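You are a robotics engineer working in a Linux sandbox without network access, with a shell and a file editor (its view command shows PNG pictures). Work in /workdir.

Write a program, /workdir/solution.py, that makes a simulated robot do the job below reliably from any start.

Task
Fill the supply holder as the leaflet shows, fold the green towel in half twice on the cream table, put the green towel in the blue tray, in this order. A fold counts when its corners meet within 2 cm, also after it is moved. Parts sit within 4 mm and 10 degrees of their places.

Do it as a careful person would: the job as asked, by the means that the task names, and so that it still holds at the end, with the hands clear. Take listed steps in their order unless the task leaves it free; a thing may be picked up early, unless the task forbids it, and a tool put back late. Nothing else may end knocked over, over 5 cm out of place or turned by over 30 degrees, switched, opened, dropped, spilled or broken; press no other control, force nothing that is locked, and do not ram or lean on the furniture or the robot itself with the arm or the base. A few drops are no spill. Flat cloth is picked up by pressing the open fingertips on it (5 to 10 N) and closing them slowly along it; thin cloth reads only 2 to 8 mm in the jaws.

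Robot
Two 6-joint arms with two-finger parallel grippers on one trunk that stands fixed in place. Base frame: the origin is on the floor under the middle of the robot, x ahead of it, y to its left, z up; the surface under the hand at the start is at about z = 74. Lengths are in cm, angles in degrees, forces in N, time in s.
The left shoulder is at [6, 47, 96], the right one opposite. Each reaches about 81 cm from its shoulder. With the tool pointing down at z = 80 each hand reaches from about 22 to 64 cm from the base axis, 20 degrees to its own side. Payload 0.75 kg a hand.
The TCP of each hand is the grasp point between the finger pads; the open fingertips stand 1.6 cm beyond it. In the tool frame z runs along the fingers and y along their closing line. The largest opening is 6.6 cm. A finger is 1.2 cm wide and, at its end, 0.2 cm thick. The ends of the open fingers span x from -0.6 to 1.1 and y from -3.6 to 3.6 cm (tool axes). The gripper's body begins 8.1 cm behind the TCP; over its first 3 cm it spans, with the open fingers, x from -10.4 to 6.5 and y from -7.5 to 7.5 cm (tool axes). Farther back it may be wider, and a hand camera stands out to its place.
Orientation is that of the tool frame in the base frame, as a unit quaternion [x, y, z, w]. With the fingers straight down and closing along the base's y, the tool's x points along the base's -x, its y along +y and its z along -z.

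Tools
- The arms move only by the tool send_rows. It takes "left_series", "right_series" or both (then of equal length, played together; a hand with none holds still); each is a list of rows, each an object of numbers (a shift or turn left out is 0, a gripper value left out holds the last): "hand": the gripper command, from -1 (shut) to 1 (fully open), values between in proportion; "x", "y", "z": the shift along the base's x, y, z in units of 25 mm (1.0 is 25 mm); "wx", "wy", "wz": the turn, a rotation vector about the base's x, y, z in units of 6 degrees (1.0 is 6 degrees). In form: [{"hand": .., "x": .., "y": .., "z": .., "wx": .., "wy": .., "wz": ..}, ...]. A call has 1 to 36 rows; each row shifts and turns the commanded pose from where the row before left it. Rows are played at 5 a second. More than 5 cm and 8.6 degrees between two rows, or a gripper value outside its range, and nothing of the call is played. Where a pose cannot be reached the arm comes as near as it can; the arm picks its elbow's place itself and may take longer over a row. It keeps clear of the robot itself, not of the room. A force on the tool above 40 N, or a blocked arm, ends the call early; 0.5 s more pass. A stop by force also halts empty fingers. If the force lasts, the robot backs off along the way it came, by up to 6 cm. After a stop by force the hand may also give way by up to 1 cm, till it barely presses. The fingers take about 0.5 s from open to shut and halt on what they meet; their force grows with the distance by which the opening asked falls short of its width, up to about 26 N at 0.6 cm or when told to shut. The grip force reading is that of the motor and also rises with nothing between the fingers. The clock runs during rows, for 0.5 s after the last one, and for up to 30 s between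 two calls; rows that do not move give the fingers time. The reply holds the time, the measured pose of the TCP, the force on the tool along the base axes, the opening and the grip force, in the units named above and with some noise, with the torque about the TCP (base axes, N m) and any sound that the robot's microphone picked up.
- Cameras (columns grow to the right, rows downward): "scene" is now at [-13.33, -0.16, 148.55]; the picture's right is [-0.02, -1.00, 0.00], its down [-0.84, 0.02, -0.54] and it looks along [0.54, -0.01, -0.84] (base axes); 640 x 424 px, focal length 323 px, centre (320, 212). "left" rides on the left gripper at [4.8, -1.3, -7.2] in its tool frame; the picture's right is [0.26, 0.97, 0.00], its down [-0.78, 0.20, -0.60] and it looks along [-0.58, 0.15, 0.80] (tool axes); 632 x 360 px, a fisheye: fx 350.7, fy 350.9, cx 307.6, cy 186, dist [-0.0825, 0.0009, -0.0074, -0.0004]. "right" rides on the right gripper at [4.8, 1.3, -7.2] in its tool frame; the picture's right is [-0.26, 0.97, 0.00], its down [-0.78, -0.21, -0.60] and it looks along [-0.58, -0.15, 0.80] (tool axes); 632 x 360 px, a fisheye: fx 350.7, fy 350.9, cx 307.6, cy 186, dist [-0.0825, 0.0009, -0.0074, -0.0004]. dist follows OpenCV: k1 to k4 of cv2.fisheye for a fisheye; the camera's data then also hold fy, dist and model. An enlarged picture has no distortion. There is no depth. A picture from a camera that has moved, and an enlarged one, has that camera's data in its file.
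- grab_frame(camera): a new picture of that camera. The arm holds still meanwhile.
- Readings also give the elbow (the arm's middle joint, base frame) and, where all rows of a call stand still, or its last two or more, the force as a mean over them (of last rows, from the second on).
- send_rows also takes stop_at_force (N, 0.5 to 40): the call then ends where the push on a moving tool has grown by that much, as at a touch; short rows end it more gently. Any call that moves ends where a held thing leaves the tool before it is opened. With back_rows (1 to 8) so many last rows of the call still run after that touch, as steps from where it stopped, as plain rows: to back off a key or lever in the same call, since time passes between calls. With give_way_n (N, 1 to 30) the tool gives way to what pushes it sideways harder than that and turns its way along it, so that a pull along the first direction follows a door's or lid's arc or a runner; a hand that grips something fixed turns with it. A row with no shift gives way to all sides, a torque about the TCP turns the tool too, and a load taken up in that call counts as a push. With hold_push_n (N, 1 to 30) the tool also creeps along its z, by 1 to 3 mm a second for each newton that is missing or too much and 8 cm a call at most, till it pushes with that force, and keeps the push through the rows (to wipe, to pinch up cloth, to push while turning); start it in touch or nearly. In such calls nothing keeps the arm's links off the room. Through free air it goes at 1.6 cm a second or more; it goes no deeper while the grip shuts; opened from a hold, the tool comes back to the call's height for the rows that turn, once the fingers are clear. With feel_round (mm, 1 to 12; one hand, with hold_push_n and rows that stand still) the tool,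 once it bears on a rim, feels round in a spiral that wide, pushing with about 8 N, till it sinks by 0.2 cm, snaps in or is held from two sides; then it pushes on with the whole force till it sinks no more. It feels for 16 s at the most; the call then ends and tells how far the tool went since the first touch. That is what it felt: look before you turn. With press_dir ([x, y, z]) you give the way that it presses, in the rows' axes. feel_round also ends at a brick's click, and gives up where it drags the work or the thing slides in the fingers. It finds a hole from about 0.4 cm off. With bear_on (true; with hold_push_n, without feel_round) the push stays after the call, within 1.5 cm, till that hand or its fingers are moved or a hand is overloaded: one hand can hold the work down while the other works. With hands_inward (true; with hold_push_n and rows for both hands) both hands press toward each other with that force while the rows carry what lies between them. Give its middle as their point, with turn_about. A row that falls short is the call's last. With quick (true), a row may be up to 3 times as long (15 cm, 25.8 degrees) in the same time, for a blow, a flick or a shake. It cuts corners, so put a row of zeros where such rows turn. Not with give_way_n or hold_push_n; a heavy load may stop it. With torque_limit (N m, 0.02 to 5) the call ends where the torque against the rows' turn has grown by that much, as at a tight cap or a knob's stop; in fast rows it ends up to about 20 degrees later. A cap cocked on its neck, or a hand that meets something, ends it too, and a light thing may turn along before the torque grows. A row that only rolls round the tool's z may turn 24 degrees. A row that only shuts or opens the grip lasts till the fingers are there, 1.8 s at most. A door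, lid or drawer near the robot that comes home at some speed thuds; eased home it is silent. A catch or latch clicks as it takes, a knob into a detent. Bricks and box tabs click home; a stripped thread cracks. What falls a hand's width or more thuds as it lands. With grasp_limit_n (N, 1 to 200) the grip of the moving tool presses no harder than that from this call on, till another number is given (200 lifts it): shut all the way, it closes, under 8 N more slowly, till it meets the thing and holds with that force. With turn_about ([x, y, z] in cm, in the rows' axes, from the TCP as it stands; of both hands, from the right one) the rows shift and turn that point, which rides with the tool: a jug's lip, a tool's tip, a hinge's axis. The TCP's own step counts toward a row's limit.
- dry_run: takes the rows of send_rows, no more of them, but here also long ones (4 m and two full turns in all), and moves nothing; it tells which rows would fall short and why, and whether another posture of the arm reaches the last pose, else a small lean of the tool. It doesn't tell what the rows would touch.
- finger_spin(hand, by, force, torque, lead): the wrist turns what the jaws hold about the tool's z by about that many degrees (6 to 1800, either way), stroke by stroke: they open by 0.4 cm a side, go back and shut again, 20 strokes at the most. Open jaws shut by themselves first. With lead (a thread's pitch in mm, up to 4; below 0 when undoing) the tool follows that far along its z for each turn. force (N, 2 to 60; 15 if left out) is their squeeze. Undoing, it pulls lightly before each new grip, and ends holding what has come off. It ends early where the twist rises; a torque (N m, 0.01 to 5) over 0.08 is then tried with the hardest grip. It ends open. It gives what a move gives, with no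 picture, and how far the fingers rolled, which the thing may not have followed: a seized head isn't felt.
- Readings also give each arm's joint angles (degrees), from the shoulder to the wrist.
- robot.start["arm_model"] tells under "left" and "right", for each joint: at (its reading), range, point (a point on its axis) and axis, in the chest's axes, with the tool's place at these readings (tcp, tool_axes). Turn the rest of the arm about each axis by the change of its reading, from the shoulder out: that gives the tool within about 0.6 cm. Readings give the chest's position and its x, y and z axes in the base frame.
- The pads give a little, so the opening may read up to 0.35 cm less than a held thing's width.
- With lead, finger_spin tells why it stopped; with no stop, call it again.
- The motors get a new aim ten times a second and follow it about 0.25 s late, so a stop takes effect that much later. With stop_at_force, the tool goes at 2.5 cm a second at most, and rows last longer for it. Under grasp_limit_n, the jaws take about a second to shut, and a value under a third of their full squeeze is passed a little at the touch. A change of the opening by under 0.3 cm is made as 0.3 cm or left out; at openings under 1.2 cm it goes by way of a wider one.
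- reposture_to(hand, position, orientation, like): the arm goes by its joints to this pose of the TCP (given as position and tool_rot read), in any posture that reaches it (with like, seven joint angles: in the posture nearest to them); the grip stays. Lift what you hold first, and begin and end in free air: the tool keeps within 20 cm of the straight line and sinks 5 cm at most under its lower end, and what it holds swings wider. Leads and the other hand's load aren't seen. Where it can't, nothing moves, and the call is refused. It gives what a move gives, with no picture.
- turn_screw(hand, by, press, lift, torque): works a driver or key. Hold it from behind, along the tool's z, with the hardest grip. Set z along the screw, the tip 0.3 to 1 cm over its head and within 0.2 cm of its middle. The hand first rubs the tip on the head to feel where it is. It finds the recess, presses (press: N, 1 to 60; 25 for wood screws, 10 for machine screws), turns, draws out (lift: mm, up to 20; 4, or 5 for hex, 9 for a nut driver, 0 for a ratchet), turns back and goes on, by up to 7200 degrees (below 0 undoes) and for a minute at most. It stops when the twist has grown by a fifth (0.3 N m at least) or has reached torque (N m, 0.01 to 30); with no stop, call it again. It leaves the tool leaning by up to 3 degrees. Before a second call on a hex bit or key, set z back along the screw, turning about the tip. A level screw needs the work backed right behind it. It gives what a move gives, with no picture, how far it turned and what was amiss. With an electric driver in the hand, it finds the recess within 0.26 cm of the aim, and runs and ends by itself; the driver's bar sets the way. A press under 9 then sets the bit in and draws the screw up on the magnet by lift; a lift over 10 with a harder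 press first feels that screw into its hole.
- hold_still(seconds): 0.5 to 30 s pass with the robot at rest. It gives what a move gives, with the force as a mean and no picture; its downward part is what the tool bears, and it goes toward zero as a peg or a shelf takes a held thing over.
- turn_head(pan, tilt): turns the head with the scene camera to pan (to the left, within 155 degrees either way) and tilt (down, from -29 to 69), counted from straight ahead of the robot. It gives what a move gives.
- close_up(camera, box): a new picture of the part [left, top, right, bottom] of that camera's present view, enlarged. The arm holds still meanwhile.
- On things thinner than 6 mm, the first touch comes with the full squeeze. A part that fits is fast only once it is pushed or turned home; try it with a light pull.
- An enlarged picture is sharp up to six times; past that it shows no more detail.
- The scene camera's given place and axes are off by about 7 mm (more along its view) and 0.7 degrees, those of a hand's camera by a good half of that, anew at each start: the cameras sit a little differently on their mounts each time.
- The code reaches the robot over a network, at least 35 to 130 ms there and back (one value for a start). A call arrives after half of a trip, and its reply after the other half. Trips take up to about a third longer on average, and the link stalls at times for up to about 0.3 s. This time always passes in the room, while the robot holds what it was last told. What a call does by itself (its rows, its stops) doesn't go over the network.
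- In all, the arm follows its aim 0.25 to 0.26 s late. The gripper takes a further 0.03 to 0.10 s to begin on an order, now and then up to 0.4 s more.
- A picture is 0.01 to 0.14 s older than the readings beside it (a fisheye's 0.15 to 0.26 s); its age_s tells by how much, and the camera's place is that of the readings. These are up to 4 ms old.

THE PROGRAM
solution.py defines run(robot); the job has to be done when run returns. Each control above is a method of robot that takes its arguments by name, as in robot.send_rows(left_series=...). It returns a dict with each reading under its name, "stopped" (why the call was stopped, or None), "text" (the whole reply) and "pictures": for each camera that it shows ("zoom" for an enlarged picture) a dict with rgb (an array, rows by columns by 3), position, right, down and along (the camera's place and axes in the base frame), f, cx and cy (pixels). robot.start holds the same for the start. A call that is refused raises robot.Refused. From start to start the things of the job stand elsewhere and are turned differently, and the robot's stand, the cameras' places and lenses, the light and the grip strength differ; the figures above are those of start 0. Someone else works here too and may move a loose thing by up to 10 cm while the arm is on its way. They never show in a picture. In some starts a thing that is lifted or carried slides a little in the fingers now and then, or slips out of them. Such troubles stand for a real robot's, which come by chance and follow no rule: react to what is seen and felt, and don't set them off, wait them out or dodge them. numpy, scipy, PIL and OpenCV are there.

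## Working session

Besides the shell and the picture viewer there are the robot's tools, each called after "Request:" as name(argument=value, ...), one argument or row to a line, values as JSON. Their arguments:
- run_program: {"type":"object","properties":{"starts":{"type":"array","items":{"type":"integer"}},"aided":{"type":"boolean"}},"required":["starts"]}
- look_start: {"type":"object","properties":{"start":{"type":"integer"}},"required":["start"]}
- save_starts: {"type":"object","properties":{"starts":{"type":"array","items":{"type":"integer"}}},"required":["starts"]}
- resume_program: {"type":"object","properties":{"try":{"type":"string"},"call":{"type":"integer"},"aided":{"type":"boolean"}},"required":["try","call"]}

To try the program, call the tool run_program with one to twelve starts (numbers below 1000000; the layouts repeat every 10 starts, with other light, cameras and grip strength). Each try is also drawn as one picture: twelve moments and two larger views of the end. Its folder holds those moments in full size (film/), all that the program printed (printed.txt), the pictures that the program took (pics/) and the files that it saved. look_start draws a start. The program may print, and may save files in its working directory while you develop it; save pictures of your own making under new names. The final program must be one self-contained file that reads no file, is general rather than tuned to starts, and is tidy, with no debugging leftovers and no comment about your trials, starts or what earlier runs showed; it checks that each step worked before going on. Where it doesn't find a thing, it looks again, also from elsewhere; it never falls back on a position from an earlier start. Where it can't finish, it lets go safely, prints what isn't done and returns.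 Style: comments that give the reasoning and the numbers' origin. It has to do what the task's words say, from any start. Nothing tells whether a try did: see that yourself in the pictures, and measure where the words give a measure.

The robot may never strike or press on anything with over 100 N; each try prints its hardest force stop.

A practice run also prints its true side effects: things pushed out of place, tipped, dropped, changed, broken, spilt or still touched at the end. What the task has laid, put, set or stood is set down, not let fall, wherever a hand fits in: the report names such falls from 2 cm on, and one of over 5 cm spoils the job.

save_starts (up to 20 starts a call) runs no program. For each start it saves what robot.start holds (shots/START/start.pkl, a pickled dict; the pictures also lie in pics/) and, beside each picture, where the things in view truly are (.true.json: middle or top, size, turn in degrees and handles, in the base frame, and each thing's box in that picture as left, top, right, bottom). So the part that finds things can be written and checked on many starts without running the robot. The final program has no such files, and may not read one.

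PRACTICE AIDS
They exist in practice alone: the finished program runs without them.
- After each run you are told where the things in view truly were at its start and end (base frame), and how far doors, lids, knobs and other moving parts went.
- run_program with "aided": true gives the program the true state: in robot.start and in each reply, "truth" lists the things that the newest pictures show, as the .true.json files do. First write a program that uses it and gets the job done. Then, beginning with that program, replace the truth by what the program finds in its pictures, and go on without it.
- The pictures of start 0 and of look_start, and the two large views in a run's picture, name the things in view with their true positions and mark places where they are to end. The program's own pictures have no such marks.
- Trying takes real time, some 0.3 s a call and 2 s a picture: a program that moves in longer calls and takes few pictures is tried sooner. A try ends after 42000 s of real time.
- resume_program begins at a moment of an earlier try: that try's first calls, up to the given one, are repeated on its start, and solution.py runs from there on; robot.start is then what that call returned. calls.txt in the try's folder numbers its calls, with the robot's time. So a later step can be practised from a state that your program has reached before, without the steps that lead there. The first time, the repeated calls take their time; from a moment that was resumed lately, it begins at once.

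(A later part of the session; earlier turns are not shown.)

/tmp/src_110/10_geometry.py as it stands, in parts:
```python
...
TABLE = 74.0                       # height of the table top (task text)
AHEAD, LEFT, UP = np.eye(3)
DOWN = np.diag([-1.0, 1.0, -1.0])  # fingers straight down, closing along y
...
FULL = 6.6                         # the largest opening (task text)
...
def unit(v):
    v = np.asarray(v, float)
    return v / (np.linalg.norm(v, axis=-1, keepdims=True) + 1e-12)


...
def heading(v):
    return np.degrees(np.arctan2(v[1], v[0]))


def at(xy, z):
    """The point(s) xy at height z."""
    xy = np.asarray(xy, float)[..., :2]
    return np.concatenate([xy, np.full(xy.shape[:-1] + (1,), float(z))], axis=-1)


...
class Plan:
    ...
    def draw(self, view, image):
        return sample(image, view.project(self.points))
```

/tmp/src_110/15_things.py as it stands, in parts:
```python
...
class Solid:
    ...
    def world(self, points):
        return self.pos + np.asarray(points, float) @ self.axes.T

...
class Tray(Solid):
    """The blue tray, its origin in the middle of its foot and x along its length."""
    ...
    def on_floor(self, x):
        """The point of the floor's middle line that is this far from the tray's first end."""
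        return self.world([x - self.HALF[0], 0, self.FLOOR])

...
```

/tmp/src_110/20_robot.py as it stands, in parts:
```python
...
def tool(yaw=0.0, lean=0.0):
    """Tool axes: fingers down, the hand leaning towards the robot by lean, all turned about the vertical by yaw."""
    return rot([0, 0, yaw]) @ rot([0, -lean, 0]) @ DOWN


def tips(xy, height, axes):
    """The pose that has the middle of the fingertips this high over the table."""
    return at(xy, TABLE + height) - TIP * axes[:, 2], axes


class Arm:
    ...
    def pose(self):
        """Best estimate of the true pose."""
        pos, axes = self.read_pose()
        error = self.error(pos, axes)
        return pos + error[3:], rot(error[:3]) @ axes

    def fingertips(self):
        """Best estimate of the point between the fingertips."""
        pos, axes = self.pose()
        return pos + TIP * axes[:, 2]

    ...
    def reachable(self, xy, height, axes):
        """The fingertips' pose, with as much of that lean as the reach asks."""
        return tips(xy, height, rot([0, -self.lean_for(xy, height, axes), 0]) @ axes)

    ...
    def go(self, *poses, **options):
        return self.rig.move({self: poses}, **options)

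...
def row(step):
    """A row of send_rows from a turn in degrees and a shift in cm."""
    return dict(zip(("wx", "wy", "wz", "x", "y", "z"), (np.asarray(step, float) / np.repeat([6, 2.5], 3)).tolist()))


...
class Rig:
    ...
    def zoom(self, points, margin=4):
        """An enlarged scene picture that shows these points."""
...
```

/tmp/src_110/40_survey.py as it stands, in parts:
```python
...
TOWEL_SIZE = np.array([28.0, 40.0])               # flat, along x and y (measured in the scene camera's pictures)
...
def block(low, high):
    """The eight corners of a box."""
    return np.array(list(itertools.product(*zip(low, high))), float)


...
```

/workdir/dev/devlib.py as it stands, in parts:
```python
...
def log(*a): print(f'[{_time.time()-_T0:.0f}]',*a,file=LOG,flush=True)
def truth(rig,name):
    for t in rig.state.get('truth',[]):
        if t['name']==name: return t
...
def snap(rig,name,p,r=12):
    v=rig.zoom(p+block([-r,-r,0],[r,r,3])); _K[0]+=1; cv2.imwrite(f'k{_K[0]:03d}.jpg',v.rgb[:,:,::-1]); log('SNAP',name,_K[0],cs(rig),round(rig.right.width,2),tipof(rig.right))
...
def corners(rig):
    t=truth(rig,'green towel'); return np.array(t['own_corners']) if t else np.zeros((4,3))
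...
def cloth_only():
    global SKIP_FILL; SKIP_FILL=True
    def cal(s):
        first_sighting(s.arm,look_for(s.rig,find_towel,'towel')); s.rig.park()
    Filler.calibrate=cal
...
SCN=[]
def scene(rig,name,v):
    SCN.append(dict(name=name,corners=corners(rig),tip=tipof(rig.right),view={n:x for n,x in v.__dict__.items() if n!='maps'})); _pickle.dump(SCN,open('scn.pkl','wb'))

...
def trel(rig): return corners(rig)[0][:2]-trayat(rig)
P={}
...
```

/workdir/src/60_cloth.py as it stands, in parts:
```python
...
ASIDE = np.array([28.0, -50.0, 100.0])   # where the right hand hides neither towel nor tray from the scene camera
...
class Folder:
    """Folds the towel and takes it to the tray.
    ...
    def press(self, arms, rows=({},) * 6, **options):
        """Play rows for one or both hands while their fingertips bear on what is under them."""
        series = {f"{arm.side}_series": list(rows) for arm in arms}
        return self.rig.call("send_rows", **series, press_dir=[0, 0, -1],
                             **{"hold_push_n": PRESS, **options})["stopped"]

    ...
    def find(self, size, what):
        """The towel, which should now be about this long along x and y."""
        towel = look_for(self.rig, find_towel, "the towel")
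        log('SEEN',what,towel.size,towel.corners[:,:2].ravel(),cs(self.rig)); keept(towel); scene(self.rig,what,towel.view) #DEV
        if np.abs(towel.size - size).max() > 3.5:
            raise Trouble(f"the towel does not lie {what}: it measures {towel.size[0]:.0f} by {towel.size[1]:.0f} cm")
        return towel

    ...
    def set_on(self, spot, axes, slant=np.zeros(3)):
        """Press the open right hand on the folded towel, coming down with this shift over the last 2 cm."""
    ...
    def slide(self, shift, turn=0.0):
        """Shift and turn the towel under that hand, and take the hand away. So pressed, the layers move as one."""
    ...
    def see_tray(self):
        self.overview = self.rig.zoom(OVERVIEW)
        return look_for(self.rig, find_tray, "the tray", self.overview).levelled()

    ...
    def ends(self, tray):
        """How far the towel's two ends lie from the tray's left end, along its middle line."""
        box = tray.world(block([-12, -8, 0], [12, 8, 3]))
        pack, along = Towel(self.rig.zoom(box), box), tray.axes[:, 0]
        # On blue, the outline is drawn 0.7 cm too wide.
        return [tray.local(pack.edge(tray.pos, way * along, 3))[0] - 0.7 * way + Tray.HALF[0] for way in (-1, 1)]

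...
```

```bash
cd /workdir && cp -r src /tmp/src_111 && cat > dev/exp63.py <<'EOF'
_run=run
def record(*a,**k): pass
PATS={'len':((1.3,1.3),(0,1),6.4),'len4':((1.3,1.3),(0,1),4.0),'acr':((1.3,1.5),(1,0),5.6),'diag':((1.0,1.2),(.7,.7),6.0),'mid':((6.9,1.3),(0,1),6.4),'tip':((0.6,0.7),(0,1),0.0)}
def pat2(f,name,floor,frame):
    """frame: ahead, left of the pack; the corner is taken from the truth"""
    rig,arm=f.rig,f.rig.right
    ahead,left=frame; c=corners(rig)[2]
    (a,b),(da,db),w=PATS[name]
    d=unit(da*ahead-db*left); p=at(c+a*ahead-b*left+d*w/2,TABLE)
    yaw=(heading(d)-90+P['ybase'])%180-P['ybase']
    axes=arm.reachable(p,1,tool(yaw))[1]
    arm.go(tips(p,floor+8,axes),speed=17,opening=w); arm.go(tips(p,floor+3.2,axes),speed=8); arm.go(tips(p,floor+1.3,axes),speed=5)
    f.press([arm],hold_push_n=8,bear_on=True)
    if w: f.press([arm],hold_push_n=8,bear_on=True,give_way_n=3)
    snap(rig,'on_'+name,p,10)
    arm.go(tips(p,floor+8,axes),speed=12)
    snap(rig,'PAT_'+name,p,10)
_lu=Folder.line_up
def line_up(self):
    pack=self.find(TOWEL_SIZE/2,'folded twice'); P['ybase']=80
    self.rig.right.go(self.rig.right.ready,speed=17)
    for n in P['seq']: pat2(self,n,0,pack.axes.T[:2])
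    self.rig.right.go((ASIDE,DOWN),speed=17)
    _lu(self)
Folder.line_up=line_up
def draw_in(self, tray):
    guide, arm = self.arms
    axes, along, end = tray.axes @ DOWN, tray.axes[:, 0], self.ends(tray)[1]
    log('  end',-end)
    spot = tray.on_floor(max(end - 4.3, 6.5))
    arm.go(tips(spot + 4 * along, 12, axes), speed=17, opening=FULL)
    self.set_on(spot, axes, -2.5 * along)
    point, slanted = guide.fingertips(), guide.pose()[1]
    guide.go(tips(point + LEFT, 5, slanted), tips(point + 10 * LEFT, 14, slanted), guide.ready, speed=17)
    wall=tray.world([-13,0,0]); D=26.5-end+0.6; done=0
    snap(self.rig,'unclamped',wall,11)
    for d in (4,2,2,2):
        if done+d>D-1: break
        self.press([arm],[row(np.r_[0,0,0,0.5*along])]*int(d*2)+[{}],hold_push_n=8,bear_on=True); done+=d
        snap(self.rig,f'dr{done}',wall,11)
    self.slide((D-done-0.6)*along)
    snap(self.rig,'drawn',tray.pos,15)
    P['ybase']=100
    arm.go(tips(tray.pos,12,axes),speed=17)
    pat2(self,P['tray'],0.4,(tray.axes[:,1],-along))
    arm.go((ASIDE,axes),speed=17)
Folder.draw_in=draw_in
def square_up(self):
    for _ in range(4):
        tray = self.see_tray()
        box = tray.world(block([-13, -10, 0], [13, 10, 3.5])); scene(self.rig,'gap',self.rig.zoom(box)); SCN[-1].update(tray=(tray.pos,tray.axes),ttray=truth(self.rig,'blue tray')); _pickle.dump(SCN,open('scn.pkl','wb'))
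        (gap, end), along = self.ends(tray), tray.axes[:, 0]
        log('  ENDS',gap,end,13-trel(self.rig)[1])
        self.set_on(tray.on_floor(max(end - 6, 6.5)), tray.axes @ DOWN)
        if end > TOWEL_SIZE[1] / 2 + 1.3:
            self.slide((Tray.WALL - gap - P['over']) * along)
            snap(self.rig,'squared',tray.pos,15); log('  GAP',13-trel(self.rig)[1])
            return
        self.slide((24.5 - end) * along)
Folder.square_up=square_up
def run(robot):
    import itertools
    P.update(draw(robot,seq=list(itertools.permutations(PATS,4)),tray=['len','acr','diag'],over=[-0.5]))
    log('VAR',P)
    cloth_only(); return _run(robot)
EOF
./build.sh dev/exp63.py && cat dev/mock.py | head -60 && python3 dev/mock.py; grep -n "class Tray" -A45 src/15_things.py; grep -n "class Towel" -A70 src/15_things.py
```

```text
"""Smoke test of solution.py's cloth steps with a kinematic dummy robot (no physics)."""
import pickle,os,copy,sys,numpy as np
from scipy.spatial.transform import Rotation as Ro
src=open('/workdir/solution.py').read(); start=pickle.load(open('/workdir/shots/1/start.pkl','rb'))
os.makedirs('/tmp/mock',exist_ok=True); os.chdir('/tmp/mock')
G={'__name__':'sol'}; exec(compile(src,'solution.py','exec'),G)
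class Robot:
    class Refused(Exception): pass
    def __init__(s):
        s.start=start; s.st={k:copy.deepcopy(v) for k,v in start.items() if k!='pictures'}; s.n=0
        s.st['truth']=[dict(name='green towel',own_corners=np.zeros((4,3)).tolist(),top_z=75,lies_open=1),dict(name='blue tray',centre=[45,-33,75])]
    def reply(s,**k): s.n+=1; return dict(s.st,stopped=None,text='',**k)
    def send_rows(s,left_series=None,right_series=None,**o):
        for side,rows in (('left',left_series),('right',right_series)):
            if rows is None: continue
            assert 1<=len(rows)<=36,len(rows)
            for r in rows:
                d=np.array([r.get(k,0) for k in 'xyz'])*2.5; w=np.array([r.get(k,0) for k in('wx','wy','wz')])*6
                assert np.isfinite(d).all() and np.linalg.norm(d)<=5 and np.linalg.norm(w)<=8.6,(d,w)
                s.st[side+'_position']=(s.st[side+'_position']+d).tolist()
                s.st[side+'_tool_rot']=(Ro.from_rotvec(np.radians(w))*Ro.from_quat(s.st[side+'_tool_rot'])).as_quat().tolist()
                if 'hand' in r: assert -1<=r['hand']<=1; s.st[side+'_grip_width']=max(0.6,(r['hand']+1)*3.3)
        return s.reply()
    def dry_run(s,**k): return s.reply()
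    def hold_still(s,**k): return s.reply()
    def turn_head(s,**k): return s.reply()
    def grab_frame(s,camera): return s.reply(pictures={camera:start['pictures'][camera]})
    def close_up(s,camera,box): return s.reply(pictures={'zoom':start['pictures'][camera]})
real=G['Folder'].find
G['Folder'].find=lambda self,size,what,*a,**k: G['look_for'](self.rig,G['find_towel'],'towel')
G['sight_towel']=G['sight_thing']=lambda *a,**k: True
G['first_sighting']=G['check_unmoved']=lambda *a,**k: None
G['Arm'].rows=lambda self,steps:[G['row'](s) for s in steps]
G['Folder'].check_stowed=lambda s: None
_e=iter([[3.,12.],[1.,19.],[3.,23.]]); G["Folder"].ends=lambda s,t:next(_e)
_mt=G['Folder'].move_tray
def mt(s,goal,*a,**k):
    old=s.see_tray(); q=iter([old]); s.see_tray=lambda:next(q,goal)
    return _mt(s,goal,*a,**k)
G['Folder'].move_tray=mt
def survey(rig):
    rig.aim_head(0,55); ov=rig.zoom(G['OVERVIEW']); tray=G['look_for'](rig,G['find_tray'],'tray')
    class F:
        def __init__(s): s.arm,s.rig=rig.left,rig
        def calibrate(s): pass
        def fill(s): pass
    return F(),G['Folder'](rig,30,tray)
G['survey']=survey
r=Robot(); G['run'](r); print('mock ok, calls',r.n)
All done.
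mock ok, calls 251
171:class Tray(Solid):
172-    """The blue tray, its origin in the middle of its foot and x along its length."""
173-
174-    HALF, HEIGHT, WALL, FLOOR = np.array([13.0, 10.0]), 3.5, 0.3, 0.4
175-
176-    def on_floor(self, x):
177-        """The point of the floor's middle line that is this far from the tray's first end."""
178-        return self.world([x - self.HALF[0], 0, self.FLOOR])
179-
180-    def gap(self, points):
181-        hollow = box_gap(points, at(self.WALL - self.HALF, self.FLOOR), at(self.HALF - self.WALL, 99))
182-        return np.maximum(box_gap(points, at(-self.HALF, 0), at(self.HALF, self.HEIGHT)), -hollow)
183-
184-    def edges(self, eye):
185-        corners = self.HALF * [[1, 1], [1, -1], [-1, -1], [-1, 1], [1, 1]]
186-        return np.vstack([line(at(a, z), at(b, z), 0.5)
187-                          for a, b in zip(corners, corners[1:]) for z in (0, self.HEIGHT)])
188-
189-
190-# ---------------------------------------------------------------- seeing
191-
192-# Hue (degrees), saturation and brightness (table = 1) of each colour, once the picture is balanced on the table.
193-COLOURS = {"red": ((-25, 10), (0.42, 2), (0.2, 9)), "orange": ((15, 34), (0.6, 2), (0.3, 9)),
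194-           "yellow": ((38, 68), (0.56, 2), (0.4, 9)), "green": ((100, 170), (0.3, 2), (0.12, 9)),
195-           "blue": ((198, 238), (0.33, 2), (0.15, 9)), "wood": ((17, 38), (0.4, 0.7), (0.25, 1.0)),
196-           "black": ((-99, 999), (-1, 0.5), (-1, 0.42)), "white": ((-99, 999), (-1, 0.19), (0.6, 9)),
197-           "grey": ((-99, 999), (-1, 0.17), (0.35, 9)), "cream": ((28, 62), (0.15, 0.37), (0.55, 1.5)),
198-           "shaded white": ((-99, 999), (-1, 0.38), (0.36, 9)), "shaded black": ((-99, 999), (-1, 2), (-1, 0.2))}
199-CREAM, PAPER = np.array([1.0, 0.93, 0.75]), np.array([1.1, 1.05, 0.96])   # table and leaflet in the same light
200-
201-
202-def table_colour(view):
203-    """Exposure and colour cast differ between pictures; the bare table is the commonest bright, pale tint."""
204-    uv = np.dstack(np.meshgrid(np.arange(0, view.size[0], 4), np.arange(0, view.size[1], 4)))
205-    rgb = blur(view.rgb, 1.5)[::4, ::4] + 1
206-    hue, saturation, value = cv2.cvtColor(rgb, cv2.COLOR_RGB2HSV).transpose(2, 0, 1)
207-    pale = (saturation < 0.46) & (value > 40) & (view.rays(uv)[..., 2] < -0.6)   # flatter rays meet the wall
208-    if pale.sum() < 60:
209-        return 160 * CREAM
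210-    # Yellowish tints are preferred to the leaflet's white, but a cold cast turns the table white, too.
211-    weights = np.where((hue > 25) & (hue < 100) & (saturation > 0.09), 1, 0.3) * rgb[..., 1] ** 2
212-    rgb, tints = rgb[pale], np.log(rgb[pale][:, ::2] / rgb[pale][:, 1:2])
213-    alike = norm(tints[::len(tints) // 200 + 1, None] - tints) < 0.07
214-    rgb = rgb[alike[np.argmax(alike @ weights[pale])]]
215-    return np.median(rgb[rgb[:, 1] >= np.percentile(rgb[:, 1], 30)], axis=0)
216-
```

Request:
run_program(
  starts=[700,701,702,703,704,705,706,707,708,709,712,717],
  aided=true,
)

```text
start 700: the program ran to its end; ended at 374 s after 293 calls; force stops 0; side effects: none; picture: runs/112_start700/film.png
truly, at the start (base frame, cm): green wire spool middle [43.4, 43.1, 75.5], turned -92.0 degrees; red wire spool middle [40.3, 54.5, 75.5], turned -176.0 degrees; black wire spool middle [36.3, 27.5, 75.5], turned -26.0 degrees; glue bottle middle [49.8, 50.3, 77.9], turned -51.0 degrees; blue fuse jar middle [36.3, 34.7, 76.1], turned -118.0 degrees; yellow grease pot middle [34.6, 42.6, 75.6], turned 12.0 degrees; green towel middle [42.1, 2.2, 74.1], its own corners [[26.1, 21.8, 74.1], [29.5, -18.2, 74.1], [57.2, -16.9, 74.1], [53.8, 23.0, 74.1]], 100% lying open; cream table top [60.0, 1.5, 74.0], turned -90.0 degrees; towel tray top [45.0, -33.0, 74.4], turned -90.0 degrees; blue tray middle [45.0, -33.0, 75.7], turned -90.0 degrees; leaflet middle [75.4, 29.7, 87.3], turned -102.0 degrees
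truly, at the end (base frame, cm): green wire spool middle [43.4, 43.1, 75.5], turned -92.0 degrees; red wire spool middle [40.3, 54.5, 75.5], turned -176.0 degrees; black wire spool middle [36.3, 27.5, 75.5], turned -26.0 degrees; glue bottle middle [49.8, 50.3, 77.9], turned -51.0 degrees; blue fuse jar middle [36.3, 34.7, 76.1], turned -118.0 degrees; yellow grease pot middle [34.6, 42.6, 75.6], turned 12.0 degrees; green towel middle [42.7, -32.6, 74.8], its own corners [[32.6, -37.7, 74.6], [32.6, -37.7, 74.8], [33.1, -38.4, 74.9], [32.6, -37.3, 74.5]], 27% lying open; cream table top [60.0, 1.5, 74.0], turned -90.0 degrees; towel tray top [45.3, -32.6, 74.4], turned -92.0 degrees; blue tray middle [45.3, -32.6, 75.7], turned -92.0 degrees
All done.

start 701: the program ran to its end; ended at 383 s after 290 calls; force stops 0; side effects: none; picture: runs/112_start701/film.png
truly, at the start (base frame, cm): green wire spool middle [42.2, 47.9, 75.5], turned -106.0 degrees; red wire spool middle [43.5, 39.5, 75.5], turned 169.0 degrees; black wire spool middle [41.1, 29.8, 75.5], turned 156.0 degrees; glue bottle middle [32.7, 34.9, 77.9], turned -107.0 degrees; blue fuse jar middle [29.2, 43.0, 76.1], turned 176.0 degrees; yellow grease pot middle [32.2, 53.2, 75.6], turned 138.0 degrees; green towel middle [50.4, 0.6, 74.1], its own corners [[35.0, 20.6, 74.1], [37.2, -19.4, 74.1], [64.9, -19.0, 74.1], [62.7, 21.1, 74.1]], 100% lying open; cream table top [60.0, 1.5, 74.0], turned -90.0 degrees; towel tray top [45.0, -33.0, 74.4], turned -90.0 degrees; leaflet middle [76.0, 32.2, 87.3], turned -95.0 degrees
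truly, at the end (base frame, cm): green wire spool middle [42.2, 47.9, 75.5], turned -106.0 degrees; red wire spool middle [43.5, 39.5, 75.5], turned 169.0 degrees; black wire spool middle [41.1, 29.8, 75.5], turned 156.0 degrees; glue bottle middle [32.7, 34.9, 77.9], turned -107.0 degrees; blue fuse jar middle [29.2, 43.0, 76.1], turned 176.0 degrees; yellow grease pot middle [32.2, 53.2, 75.6], turned 138.0 degrees; green towel middle [42.7, -32.8, 74.8], its own corners [[32.3, -38.7, 74.6], [32.6, -38.5, 74.8], [33.6, -39.3, 75.2], [32.9, -38.2, 74.5]], 28% lying open; cream table top [60.0, 1.5, 74.0], turned -90.0 degrees; towel tray top [45.1, -32.7, 74.4], turned -92.0 degrees; blue tray middle [45.1, -32.7, 75.7], turned -92.0 degrees
All done.

start 702: the program ran to its end; ended at 413 s after 294 calls; force stops 0; side effects: none; picture: runs/112_start702/film.png
truly, at the start (base frame, cm): green wire spool middle [55.9, 51.4, 75.5], turned 69.0 degrees; red wire spool middle [49.5, 28.3, 75.5], turned -66.0 degrees; black wire spool middle [38.4, 42.5, 75.5], turned -151.0 degrees; glue bottle middle [38.4, 33.8, 77.9], turned 65.0 degrees; blue fuse jar middle [33.7, 53.8, 76.1], turned 80.0 degrees; yellow grease pot middle [43.2, 53.1, 75.6], turned -28.0 degrees; green towel middle [51.9, 0.5, 74.1], its own corners [[34.6, 18.9, 74.1], [40.8, -20.8, 74.1], [68.3, -17.5, 74.1], [62.1, 22.1, 74.1]], 100% lying open; cream table top [65.0, 1.5, 74.0], turned -90.0 degrees; towel tray top [50.0, -33.0, 74.4], turned -90.0 degrees; blue tray middle [50.0, -33.0, 75.7], turned -90.0 degrees
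truly, at the end (base frame, cm): green wire spool middle [55.9, 51.4, 75.5], turned 69.0 degrees; red wire spool middle [49.5, 28.3, 75.5], turned -66.0 degrees; black wire spool middle [38.4, 42.5, 75.5], turned -151.0 degrees; glue bottle middle [38.4, 33.8, 77.9], turned 65.0 degrees; blue fuse jar middle [33.7, 53.8, 76.1], turned 80.0 degrees; yellow grease pot middle [43.2, 53.1, 75.6], turned -28.0 degrees; green towel middle [47.5, -32.5, 74.8], its own corners [[37.1, -38.3, 74.6], [43.0, -38.7, 76.6], [44.5, -38.8, 75.4], [37.3, -37.8, 74.5]], 26% lying open; cream table top [65.0, 1.5, 74.0], turned -90.0 degrees; towel tray top [49.8, -32.6, 74.4], turned -91.0 degrees; blue tray middle [49.8, -32.6, 75.7], turned -91.0 degrees
All done.

start 703: the program ran to its end; ended at 396 s after 293 calls; force stops 0; side effects: none; picture: runs/112_start703/film.png
truly, at the start (base frame, cm): green wire spool middle [32.6, 54.3, 75.5], turned -175.0 degrees; red wire spool middle [37.7, 35.2, 75.5], turned -91.0 degrees; black wire spool middle [39.2, 27.9, 75.5], turned 89.0 degrees; glue bottle middle [47.2, 51.1, 77.9], turned -42.0 degrees; blue fuse jar middle [44.4, 42.1, 76.1], turned -132.0 degrees; yellow grease pot middle [30.3, 42.2, 75.6], turned -99.0 degrees; green towel middle [46.2, -1.3, 74.1], its own corners [[30.3, 18.4, 74.1], [33.5, -21.6, 74.1], [61.2, -20.5, 74.1], [58.0, 19.5, 74.1]], 100% lying open; cream table top [60.0, 1.5, 74.0], turned -90.0 degrees; towel tray top [45.0, -33.0, 74.4], turned -90.0 degrees; blue tray middle [45.0, -33.0, 75.7], turned -90.0 degrees
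truly, at the end (base frame, cm): green wire spool middle [32.6, 54.3, 75.5], turned -175.0 degrees; red wire spool middle [37.7, 35.2, 75.5], turned -91.0 degrees; black wire spool middle [39.2, 27.9, 75.5], turned 89.0 degrees; glue bottle middle [47.2, 51.1, 77.9], turned -42.0 degrees; blue fuse jar middle [44.4, 42.1, 76.1], turned -132.0 degrees; yellow grease pot middle [30.3, 42.2, 75.6], turned -99.0 degrees; green towel middle [42.5, -32.0, 74.8], its own corners [[32.5, -37.0, 74.6], [32.5, -37.1, 74.8], [32.6, -37.4, 75.5], [32.5, -36.5, 74.5]], 27% lying open; cream table top [60.0, 1.5, 74.0], turned -90.0 degrees; towel tray top [45.1, -32.6, 74.4], turned -91.0 degrees; blue tray middle [45.1, -32.6, 75.7], turned -91.0 degrees
All done.

start 704: the program ran to its end; ended at 393 s after 290 calls; force stops 0; side effects: none; picture: runs/112_start704/film.png
truly, at the start (base frame, cm): green wire spool middle [44.1, 29.9, 75.5], turned 84.0 degrees; red wire spool middle [34.8, 27.6, 75.5], turned 148.0 degrees; black wire spool middle [34.0, 43.8, 75.5], turned 72.0 degrees; glue bottle middle [42.9, 53.7, 77.9], turned -149.0 degrees; blue fuse jar middle [55.1, 51.4, 76.1], turned 86.0 degrees; yellow grease pot middle [30.4, 36.1, 75.6], turned 148.0 degrees; green towel middle [47.6, -1.1, 74.1], its own corners [[31.8, 18.6, 74.1], [34.8, -21.4, 74.1], [62.5, -20.3, 74.1], [59.5, 19.7, 74.1]], 100% lying open; cream table top [60.0, 1.5, 74.0], turned -90.0 degrees; towel tray top [45.0, -33.0, 74.4], turned -90.0 degrees; blue tray middle [45.0, -33.0, 75.7], turned -90.0 degrees; leaflet middle [78.1, 20.8, 87.3], turned -93.0 degrees
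truly, at the end (base frame, cm): green wire spool middle [44.1, 29.9, 75.5], turned 84.0 degrees; red wire spool middle [34.8, 27.6, 75.5], turned 148.0 degrees; black wire spool middle [34.0, 43.8, 75.5], turned 72.0 degrees; glue bottle middle [42.9, 53.7, 77.9], turned -149.0 degrees; blue fuse jar middle [55.1, 51.4, 76.1], turned 86.0 degrees; yellow grease pot middle [30.4, 36.1, 75.6], turned 148.0 degrees; green towel middle [42.3, -33.8, 74.9], its own corners [[32.3, -39.5, 74.6], [34.6, -38.8, 74.8], [33.8, -41.0, 74.6], [32.3, -38.9, 74.5]], 27% lying open; cream table top [60.0, 1.5, 74.0], turned -90.0 degrees; towel tray top [45.0, -32.5, 74.4], turned -91.0 degrees; blue tray middle [45.0, -32.5, 75.7], turned -91.0 degrees
All done.

start 705: the program ran to its end; ended at 403 s after 291 calls; force stops 1, the hardest at 44 N; side effects: none; picture: runs/112_start705/film.png
truly, at the start (base frame, cm): green wire spool middle [48.8, 53.8, 75.5], turned -96.0 degrees; red wire spool middle [43.6, 30.4, 75.5], turned 112.0 degrees; black wire spool middle [36.6, 29.2, 75.5], turned -179.0 degrees; glue bottle middle [39.0, 47.2, 77.9], turned -130.0 degrees; blue fuse jar middle [27.7, 30.0, 76.1], turned -71.0 degrees; yellow grease pot middle [38.2, 39.0, 75.6], turned 31.0 degrees; green towel middle [50.7, 0.0, 74.1], its own corners [[35.8, 20.4, 74.1], [37.0, -19.7, 74.1], [64.7, -19.9, 74.1], [63.5, 20.2, 74.1]], 100% lying open; cream table top [60.0, 1.5, 74.0], turned -90.0 degrees; towel tray top [45.0, -33.0, 74.4], turned -90.0 degrees; blue tray middle [45.0, -33.0, 75.7], turned -90.0 degrees; leaflet middle [80.8, 35.4, 87.3], turned -95.0 degrees
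truly, at the end (base frame, cm): green wire spool middle [48.8, 53.8, 75.5], turned -96.0 degrees; red wire spool middle [43.6, 30.4, 75.5], turned 112.0 degrees; black wire spool middle [36.6, 29.2, 75.5], turned -179.0 degrees; glue bottle middle [39.0, 47.2, 77.9], turned -130.0 degrees; blue fuse jar middle [27.7, 30.0, 76.1], turned -71.0 degrees; yellow grease pot middle [38.2, 39.0, 75.6], turned 31.0 degrees; green towel middle [43.1, -32.8, 74.8], its own corners [[32.6, -38.6, 74.6], [34.0, -38.6, 75.0], [34.5, -39.1, 75.4], [32.6, -38.0, 74.5]], 27% lying open; cream table top [60.0, 1.5, 74.0], turned -90.0 degrees; towel tray top [45.4, -32.6, 74.4], turned -92.0 degrees; blue tray middle [45.4, -32.6, 75.7], turned -92.0 degrees
All done.

start 706: the program ran to its end; ended at 387 s after 287 calls; force stops 0; side effects: none; picture: runs/112_start706/film.png
truly, at the start (base frame, cm): green wire spool middle [37.6, 50.0, 75.5], turned 9.0 degrees; red wire spool middle [33.7, 41.1, 75.5], turned 110.0 degrees; black wire spool middle [39.0, 30.3, 75.5], turned -22.0 degrees; glue bottle middle [30.3, 33.9, 77.9], turned 122.0 degrees; blue fuse jar middle [26.6, 51.7, 76.1], turned -160.0 degrees; yellow grease pot middle [26.2, 41.6, 75.6], turned 119.0 degrees; green towel middle [43.9, 1.6, 74.1], its own corners [[30.1, 22.7, 74.1], [29.3, -17.4, 74.1], [57.0, -19.0, 74.1], [57.8, 21.1, 74.1]], 100% lying open; cream table top [55.0, 1.5, 74.0], turned -90.0 degrees; towel tray top [40.0, -33.0, 74.4], turned -90.0 degrees; leaflet middle [71.9, 22.1, 87.3], turned -93.0 degrees; blue tray middle [40.0, -33.0, 75.7], turned -90.0 degrees
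truly, at the end (base frame, cm): green wire spool middle [37.6, 50.0, 75.5], turned 9.0 degrees; red wire spool middle [33.7, 41.1, 75.5], turned 110.0 degrees; black wire spool middle [39.0, 30.3, 75.5], turned -22.0 degrees; glue bottle middle [30.3, 33.9, 77.9], turned 122.0 degrees; blue fuse jar middle [26.6, 51.7, 76.1], turned -160.0 degrees; yellow grease pot middle [26.2, 41.6, 75.6], turned 119.0 degrees; green towel middle [37.2, -32.7, 74.8], its own corners [[27.1, -38.4, 74.6], [27.2, -38.0, 74.8], [27.8, -38.2, 75.7], [27.1, -38.1, 74.5]], 26% lying open; cream table top [55.0, 1.5, 74.0], turned -90.0 degrees; towel tray top [39.8, -32.6, 74.4], turned -91.0 degrees; blue tray middle [39.8, -32.6, 75.7], turned -91.0 degrees
All done.

start 707: the program ran to its end; ended at 383 s after 291 calls; force stops 0; side effects: none; picture: runs/112_start707/film.png
truly, at the start (base frame, cm): green wire spool middle [46.6, 47.4, 75.5], turned 171.0 degrees; red wire spool middle [42.5, 29.0, 75.5], turned -100.0 degrees; black wire spool middle [51.5, 30.7, 75.5], turned -166.0 degrees; glue bottle middle [49.1, 37.0, 77.9], turned -175.0 degrees; blue fuse jar middle [42.7, 37.4, 76.1], turned 32.0 degrees; yellow grease pot middle [62.8, 51.9, 75.6], turned 32.0 degrees; green towel middle [52.9, -1.1, 74.1], its own corners [[37.3, 18.7, 74.1], [40.0, -21.3, 74.1], [67.6, -20.5, 74.1], [65.0, 19.5, 74.1]], 100% lying open; cream table top [70.0, 1.5, 74.0], turned -90.0 degrees; towel tray top [55.0, -33.0, 74.4], turned -90.0 degrees; blue tray middle [55.0, -33.0, 75.7], turned -90.0 degrees
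truly, at the end (base frame, cm): green wire spool middle [46.6, 47.4, 75.5], turned 171.0 degrees; red wire spool middle [42.5, 29.0, 75.5], turned -100.0 degrees; black wire spool middle [51.5, 30.7, 75.5], turned -166.0 degrees; glue bottle middle [49.1, 37.0, 77.9], turned -175.0 degrees; blue fuse jar middle [42.7, 37.4, 76.1], turned 32.0 degrees; yellow grease pot middle [62.8, 51.9, 75.6], turned 32.0 degrees; green towel middle [52.0, -33.4, 74.9], its own corners [[42.3, -39.8, 74.7], [42.6, -39.4, 74.9], [42.6, -39.4, 75.6], [42.3, -38.8, 74.5]], 25% lying open; cream table top [70.0, 1.5, 74.0], turned -90.0 degrees; towel tray top [55.0, -32.3, 74.4], turned -91.0 degrees
All done.

start 708: the program ran to its end; ended at 379 s after 291 calls; force stops 0; side effects: none; picture: runs/112_start708/film.png
truly, at the start (base frame, cm): green wire spool middle [39.6, 51.2, 75.5], turned 84.0 degrees; red wire spool middle [38.2, 42.1, 75.5], turned 133.0 degrees; black wire spool middle [41.4, 32.9, 75.5], turned 86.0 degrees; glue bottle middle [31.3, 30.3, 77.9], turned 83.0 degrees; blue fuse jar middle [29.2, 47.0, 76.1], turned -40.0 degrees; yellow grease pot middle [50.5, 53.5, 75.6], turned 106.0 degrees; green towel middle [48.8, 1.0, 74.1], its own corners [[30.9, 18.9, 74.1], [38.4, -20.6, 74.1], [65.8, -16.5, 74.1], [58.3, 22.9, 74.1]], 100% lying open; cream table top [60.0, 1.5, 74.0], turned -90.0 degrees; towel tray top [45.0, -33.0, 74.4], turned -90.0 degrees; blue tray middle [45.0, -33.0, 75.7], turned -90.0 degrees; leaflet middle [74.4, 31.2, 87.3], turned -90.0 degrees
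truly, at the end (base frame, cm): green wire spool middle [39.6, 51.2, 75.5], turned 84.0 degrees; red wire spool middle [38.2, 42.1, 75.5], turned 133.0 degrees; black wire spool middle [41.4, 32.9, 75.5], turned 86.0 degrees; glue bottle middle [31.3, 30.3, 77.9], turned 83.0 degrees; blue fuse jar middle [29.2, 47.0, 76.1], turned -40.0 degrees; yellow grease pot middle [50.5, 53.5, 75.6], turned 106.0 degrees; green towel middle [42.8, -32.8, 74.8], its own corners [[32.6, -38.2, 74.6], [32.6, -38.2, 74.8], [33.4, -38.7, 75.5], [32.8, -37.9, 74.5]], 27% lying open; cream table top [60.0, 1.5, 74.0], turned -90.0 degrees; towel tray top [45.4, -32.5, 74.4], turned -92.0 degrees; blue tray middle [45.4, -32.5, 75.7], turned -92.0 degrees
All done.

start 709: the program ran to its end; ended at 399 s after 294 calls; force stops 0; side effects: none; picture: runs/112_start709/film.png
truly, at the start (base frame, cm): green wire spool middle [34.6, 45.2, 75.5], turned -155.0 degrees; red wire spool middle [45.6, 41.2, 75.5], turned 103.0 degrees; black wire spool middle [43.0, 30.3, 75.5], turned 171.0 degrees; glue bottle middle [30.0, 38.4, 77.9], turned 22.0 degrees; blue fuse jar middle [39.7, 55.8, 76.1], turned 141.0 degrees; yellow grease pot middle [34.4, 28.7, 75.6], turned -28.0 degrees; green towel middle [44.9, -0.4, 74.1], its own corners [[27.9, 18.3, 74.1], [33.4, -21.4, 74.1], [60.9, -18.7, 74.1], [55.5, 21.0, 74.1]], 100% lying open; cream table top [60.0, 1.5, 74.0], turned -90.0 degrees; towel tray top [45.0, -33.0, 74.4], turned -90.0 degrees; blue tray middle [45.0, -33.0, 75.7], turned -90.0 degrees
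truly, at the end (base frame, cm): green wire spool middle [34.6, 45.2, 75.5], turned -155.0 degrees; red wire spool middle [45.6, 41.2, 75.5], turned 103.0 degrees; black wire spool middle [43.0, 30.3, 75.5], turned 171.0 degrees; glue bottle middle [30.0, 38.4, 77.9], turned 22.0 degrees; blue fuse jar middle [39.7, 55.8, 76.1], turned 141.0 degrees; yellow grease pot middle [34.4, 28.7, 75.6], turned -28.0 degrees; green towel middle [43.0, -31.6, 74.8], its own corners [[32.5, -36.8, 74.6], [32.8, -36.9, 74.9], [33.6, -37.5, 75.6], [33.0, -36.6, 74.5]], 27% lying open; cream table top [60.0, 1.5, 74.0], turned -90.0 degrees; towel tray top [45.1, -32.4, 74.4], turned -90.0 degrees; blue tray middle [45.1, -32.4, 75.7], turned -90.0 degrees
All done.

start 712: the program ran to its end; ended at 385 s after 294 calls; force stops 0; side effects: none; picture: runs/112_start712/film.png
truly, at the start (base frame, cm): green wire spool middle [55.9, 51.4, 75.5], turned 69.0 degrees; red wire spool middle [49.5, 28.3, 75.5], turned -66.0 degrees; black wire spool middle [38.4, 42.5, 75.5], turned -151.0 degrees; glue bottle middle [38.4, 33.8, 77.9], turned 65.0 degrees; blue fuse jar middle [33.7, 53.8, 76.1], turned 80.0 degrees; yellow grease pot middle [43.2, 53.1, 75.6], turned -28.0 degrees; green towel middle [51.9, 0.5, 74.1], its own corners [[34.6, 18.9, 74.1], [40.8, -20.8, 74.1], [68.3, -17.5, 74.1], [62.1, 22.1, 74.1]], 100% lying open; cream table top [65.0, 1.5, 74.0], turned -90.0 degrees; towel tray top [50.0, -33.0, 74.4], turned -90.0 degrees
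truly, at the end (base frame, cm): green wire spool middle [55.9, 51.4, 75.5], turned 69.0 degrees; red wire spool middle [49.5, 28.3, 75.5], turned -66.0 degrees; black wire spool middle [38.4, 42.5, 75.5], turned -151.0 degrees; glue bottle middle [38.4, 33.8, 77.9], turned 65.0 degrees; blue fuse jar middle [33.7, 53.8, 76.1], turned 80.0 degrees; yellow grease pot middle [43.2, 53.1, 75.6], turned -28.0 degrees; green towel middle [47.6, -32.5, 74.8], its own corners [[37.2, -38.1, 74.6], [37.2, -37.5, 74.8], [38.1, -38.0, 75.7], [37.4, -37.6, 74.5]], 27% lying open; cream table top [65.0, 1.5, 74.0], turned -90.0 degrees; towel tray top [49.9, -32.5, 74.4], turned -91.0 degrees
All done.

start 717: the program ran to its end; ended at 385 s after 293 calls; force stops 0; side effects: none; picture: runs/112_start717/film.png
truly, at the start (base frame, cm): green wire spool middle [46.6, 47.4, 75.5], turned 171.0 degrees; red wire spool middle [42.5, 29.0, 75.5], turned -100.0 degrees; black wire spool middle [51.5, 30.7, 75.5], turned -166.0 degrees; glue bottle middle [49.1, 37.0, 77.9], turned -175.0 degrees; blue fuse jar middle [42.7, 37.4, 76.1], turned 32.0 degrees; yellow grease pot middle [62.8, 51.9, 75.6], turned 32.0 degrees; green towel middle [52.9, -1.1, 74.1], its own corners [[37.3, 18.7, 74.1], [40.0, -21.3, 74.1], [67.6, -20.5, 74.1], [65.0, 19.5, 74.1]], 100% lying open; cream table top [70.0, 1.5, 74.0], turned -90.0 degrees; towel tray top [55.0, -33.0, 74.4], turned -90.0 degrees; blue tray middle [55.0, -33.0, 75.7], turned -90.0 degrees
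truly, at the end (base frame, cm): green wire spool middle [46.6, 47.4, 75.5], turned 171.0 degrees; red wire spool middle [42.5, 29.0, 75.5], turned -100.0 degrees; black wire spool middle [51.5, 30.7, 75.5], turned -166.0 degrees; glue bottle middle [49.1, 37.0, 77.9], turned -175.0 degrees; blue fuse jar middle [42.7, 37.4, 76.1], turned 32.0 degrees; yellow grease pot middle [62.8, 51.9, 75.6], turned 32.0 degrees; green towel middle [53.1, -32.9, 74.8], its own corners [[42.8, -38.3, 74.6], [42.8, -38.1, 74.8], [43.4, -38.2, 75.7], [43.2, -37.8, 74.5]], 27% lying open; cream table top [70.0, 1.5, 74.0], turned -90.0 degrees; towel tray top [55.5, -32.4, 74.4], turned -91.0 degrees
All done.
```

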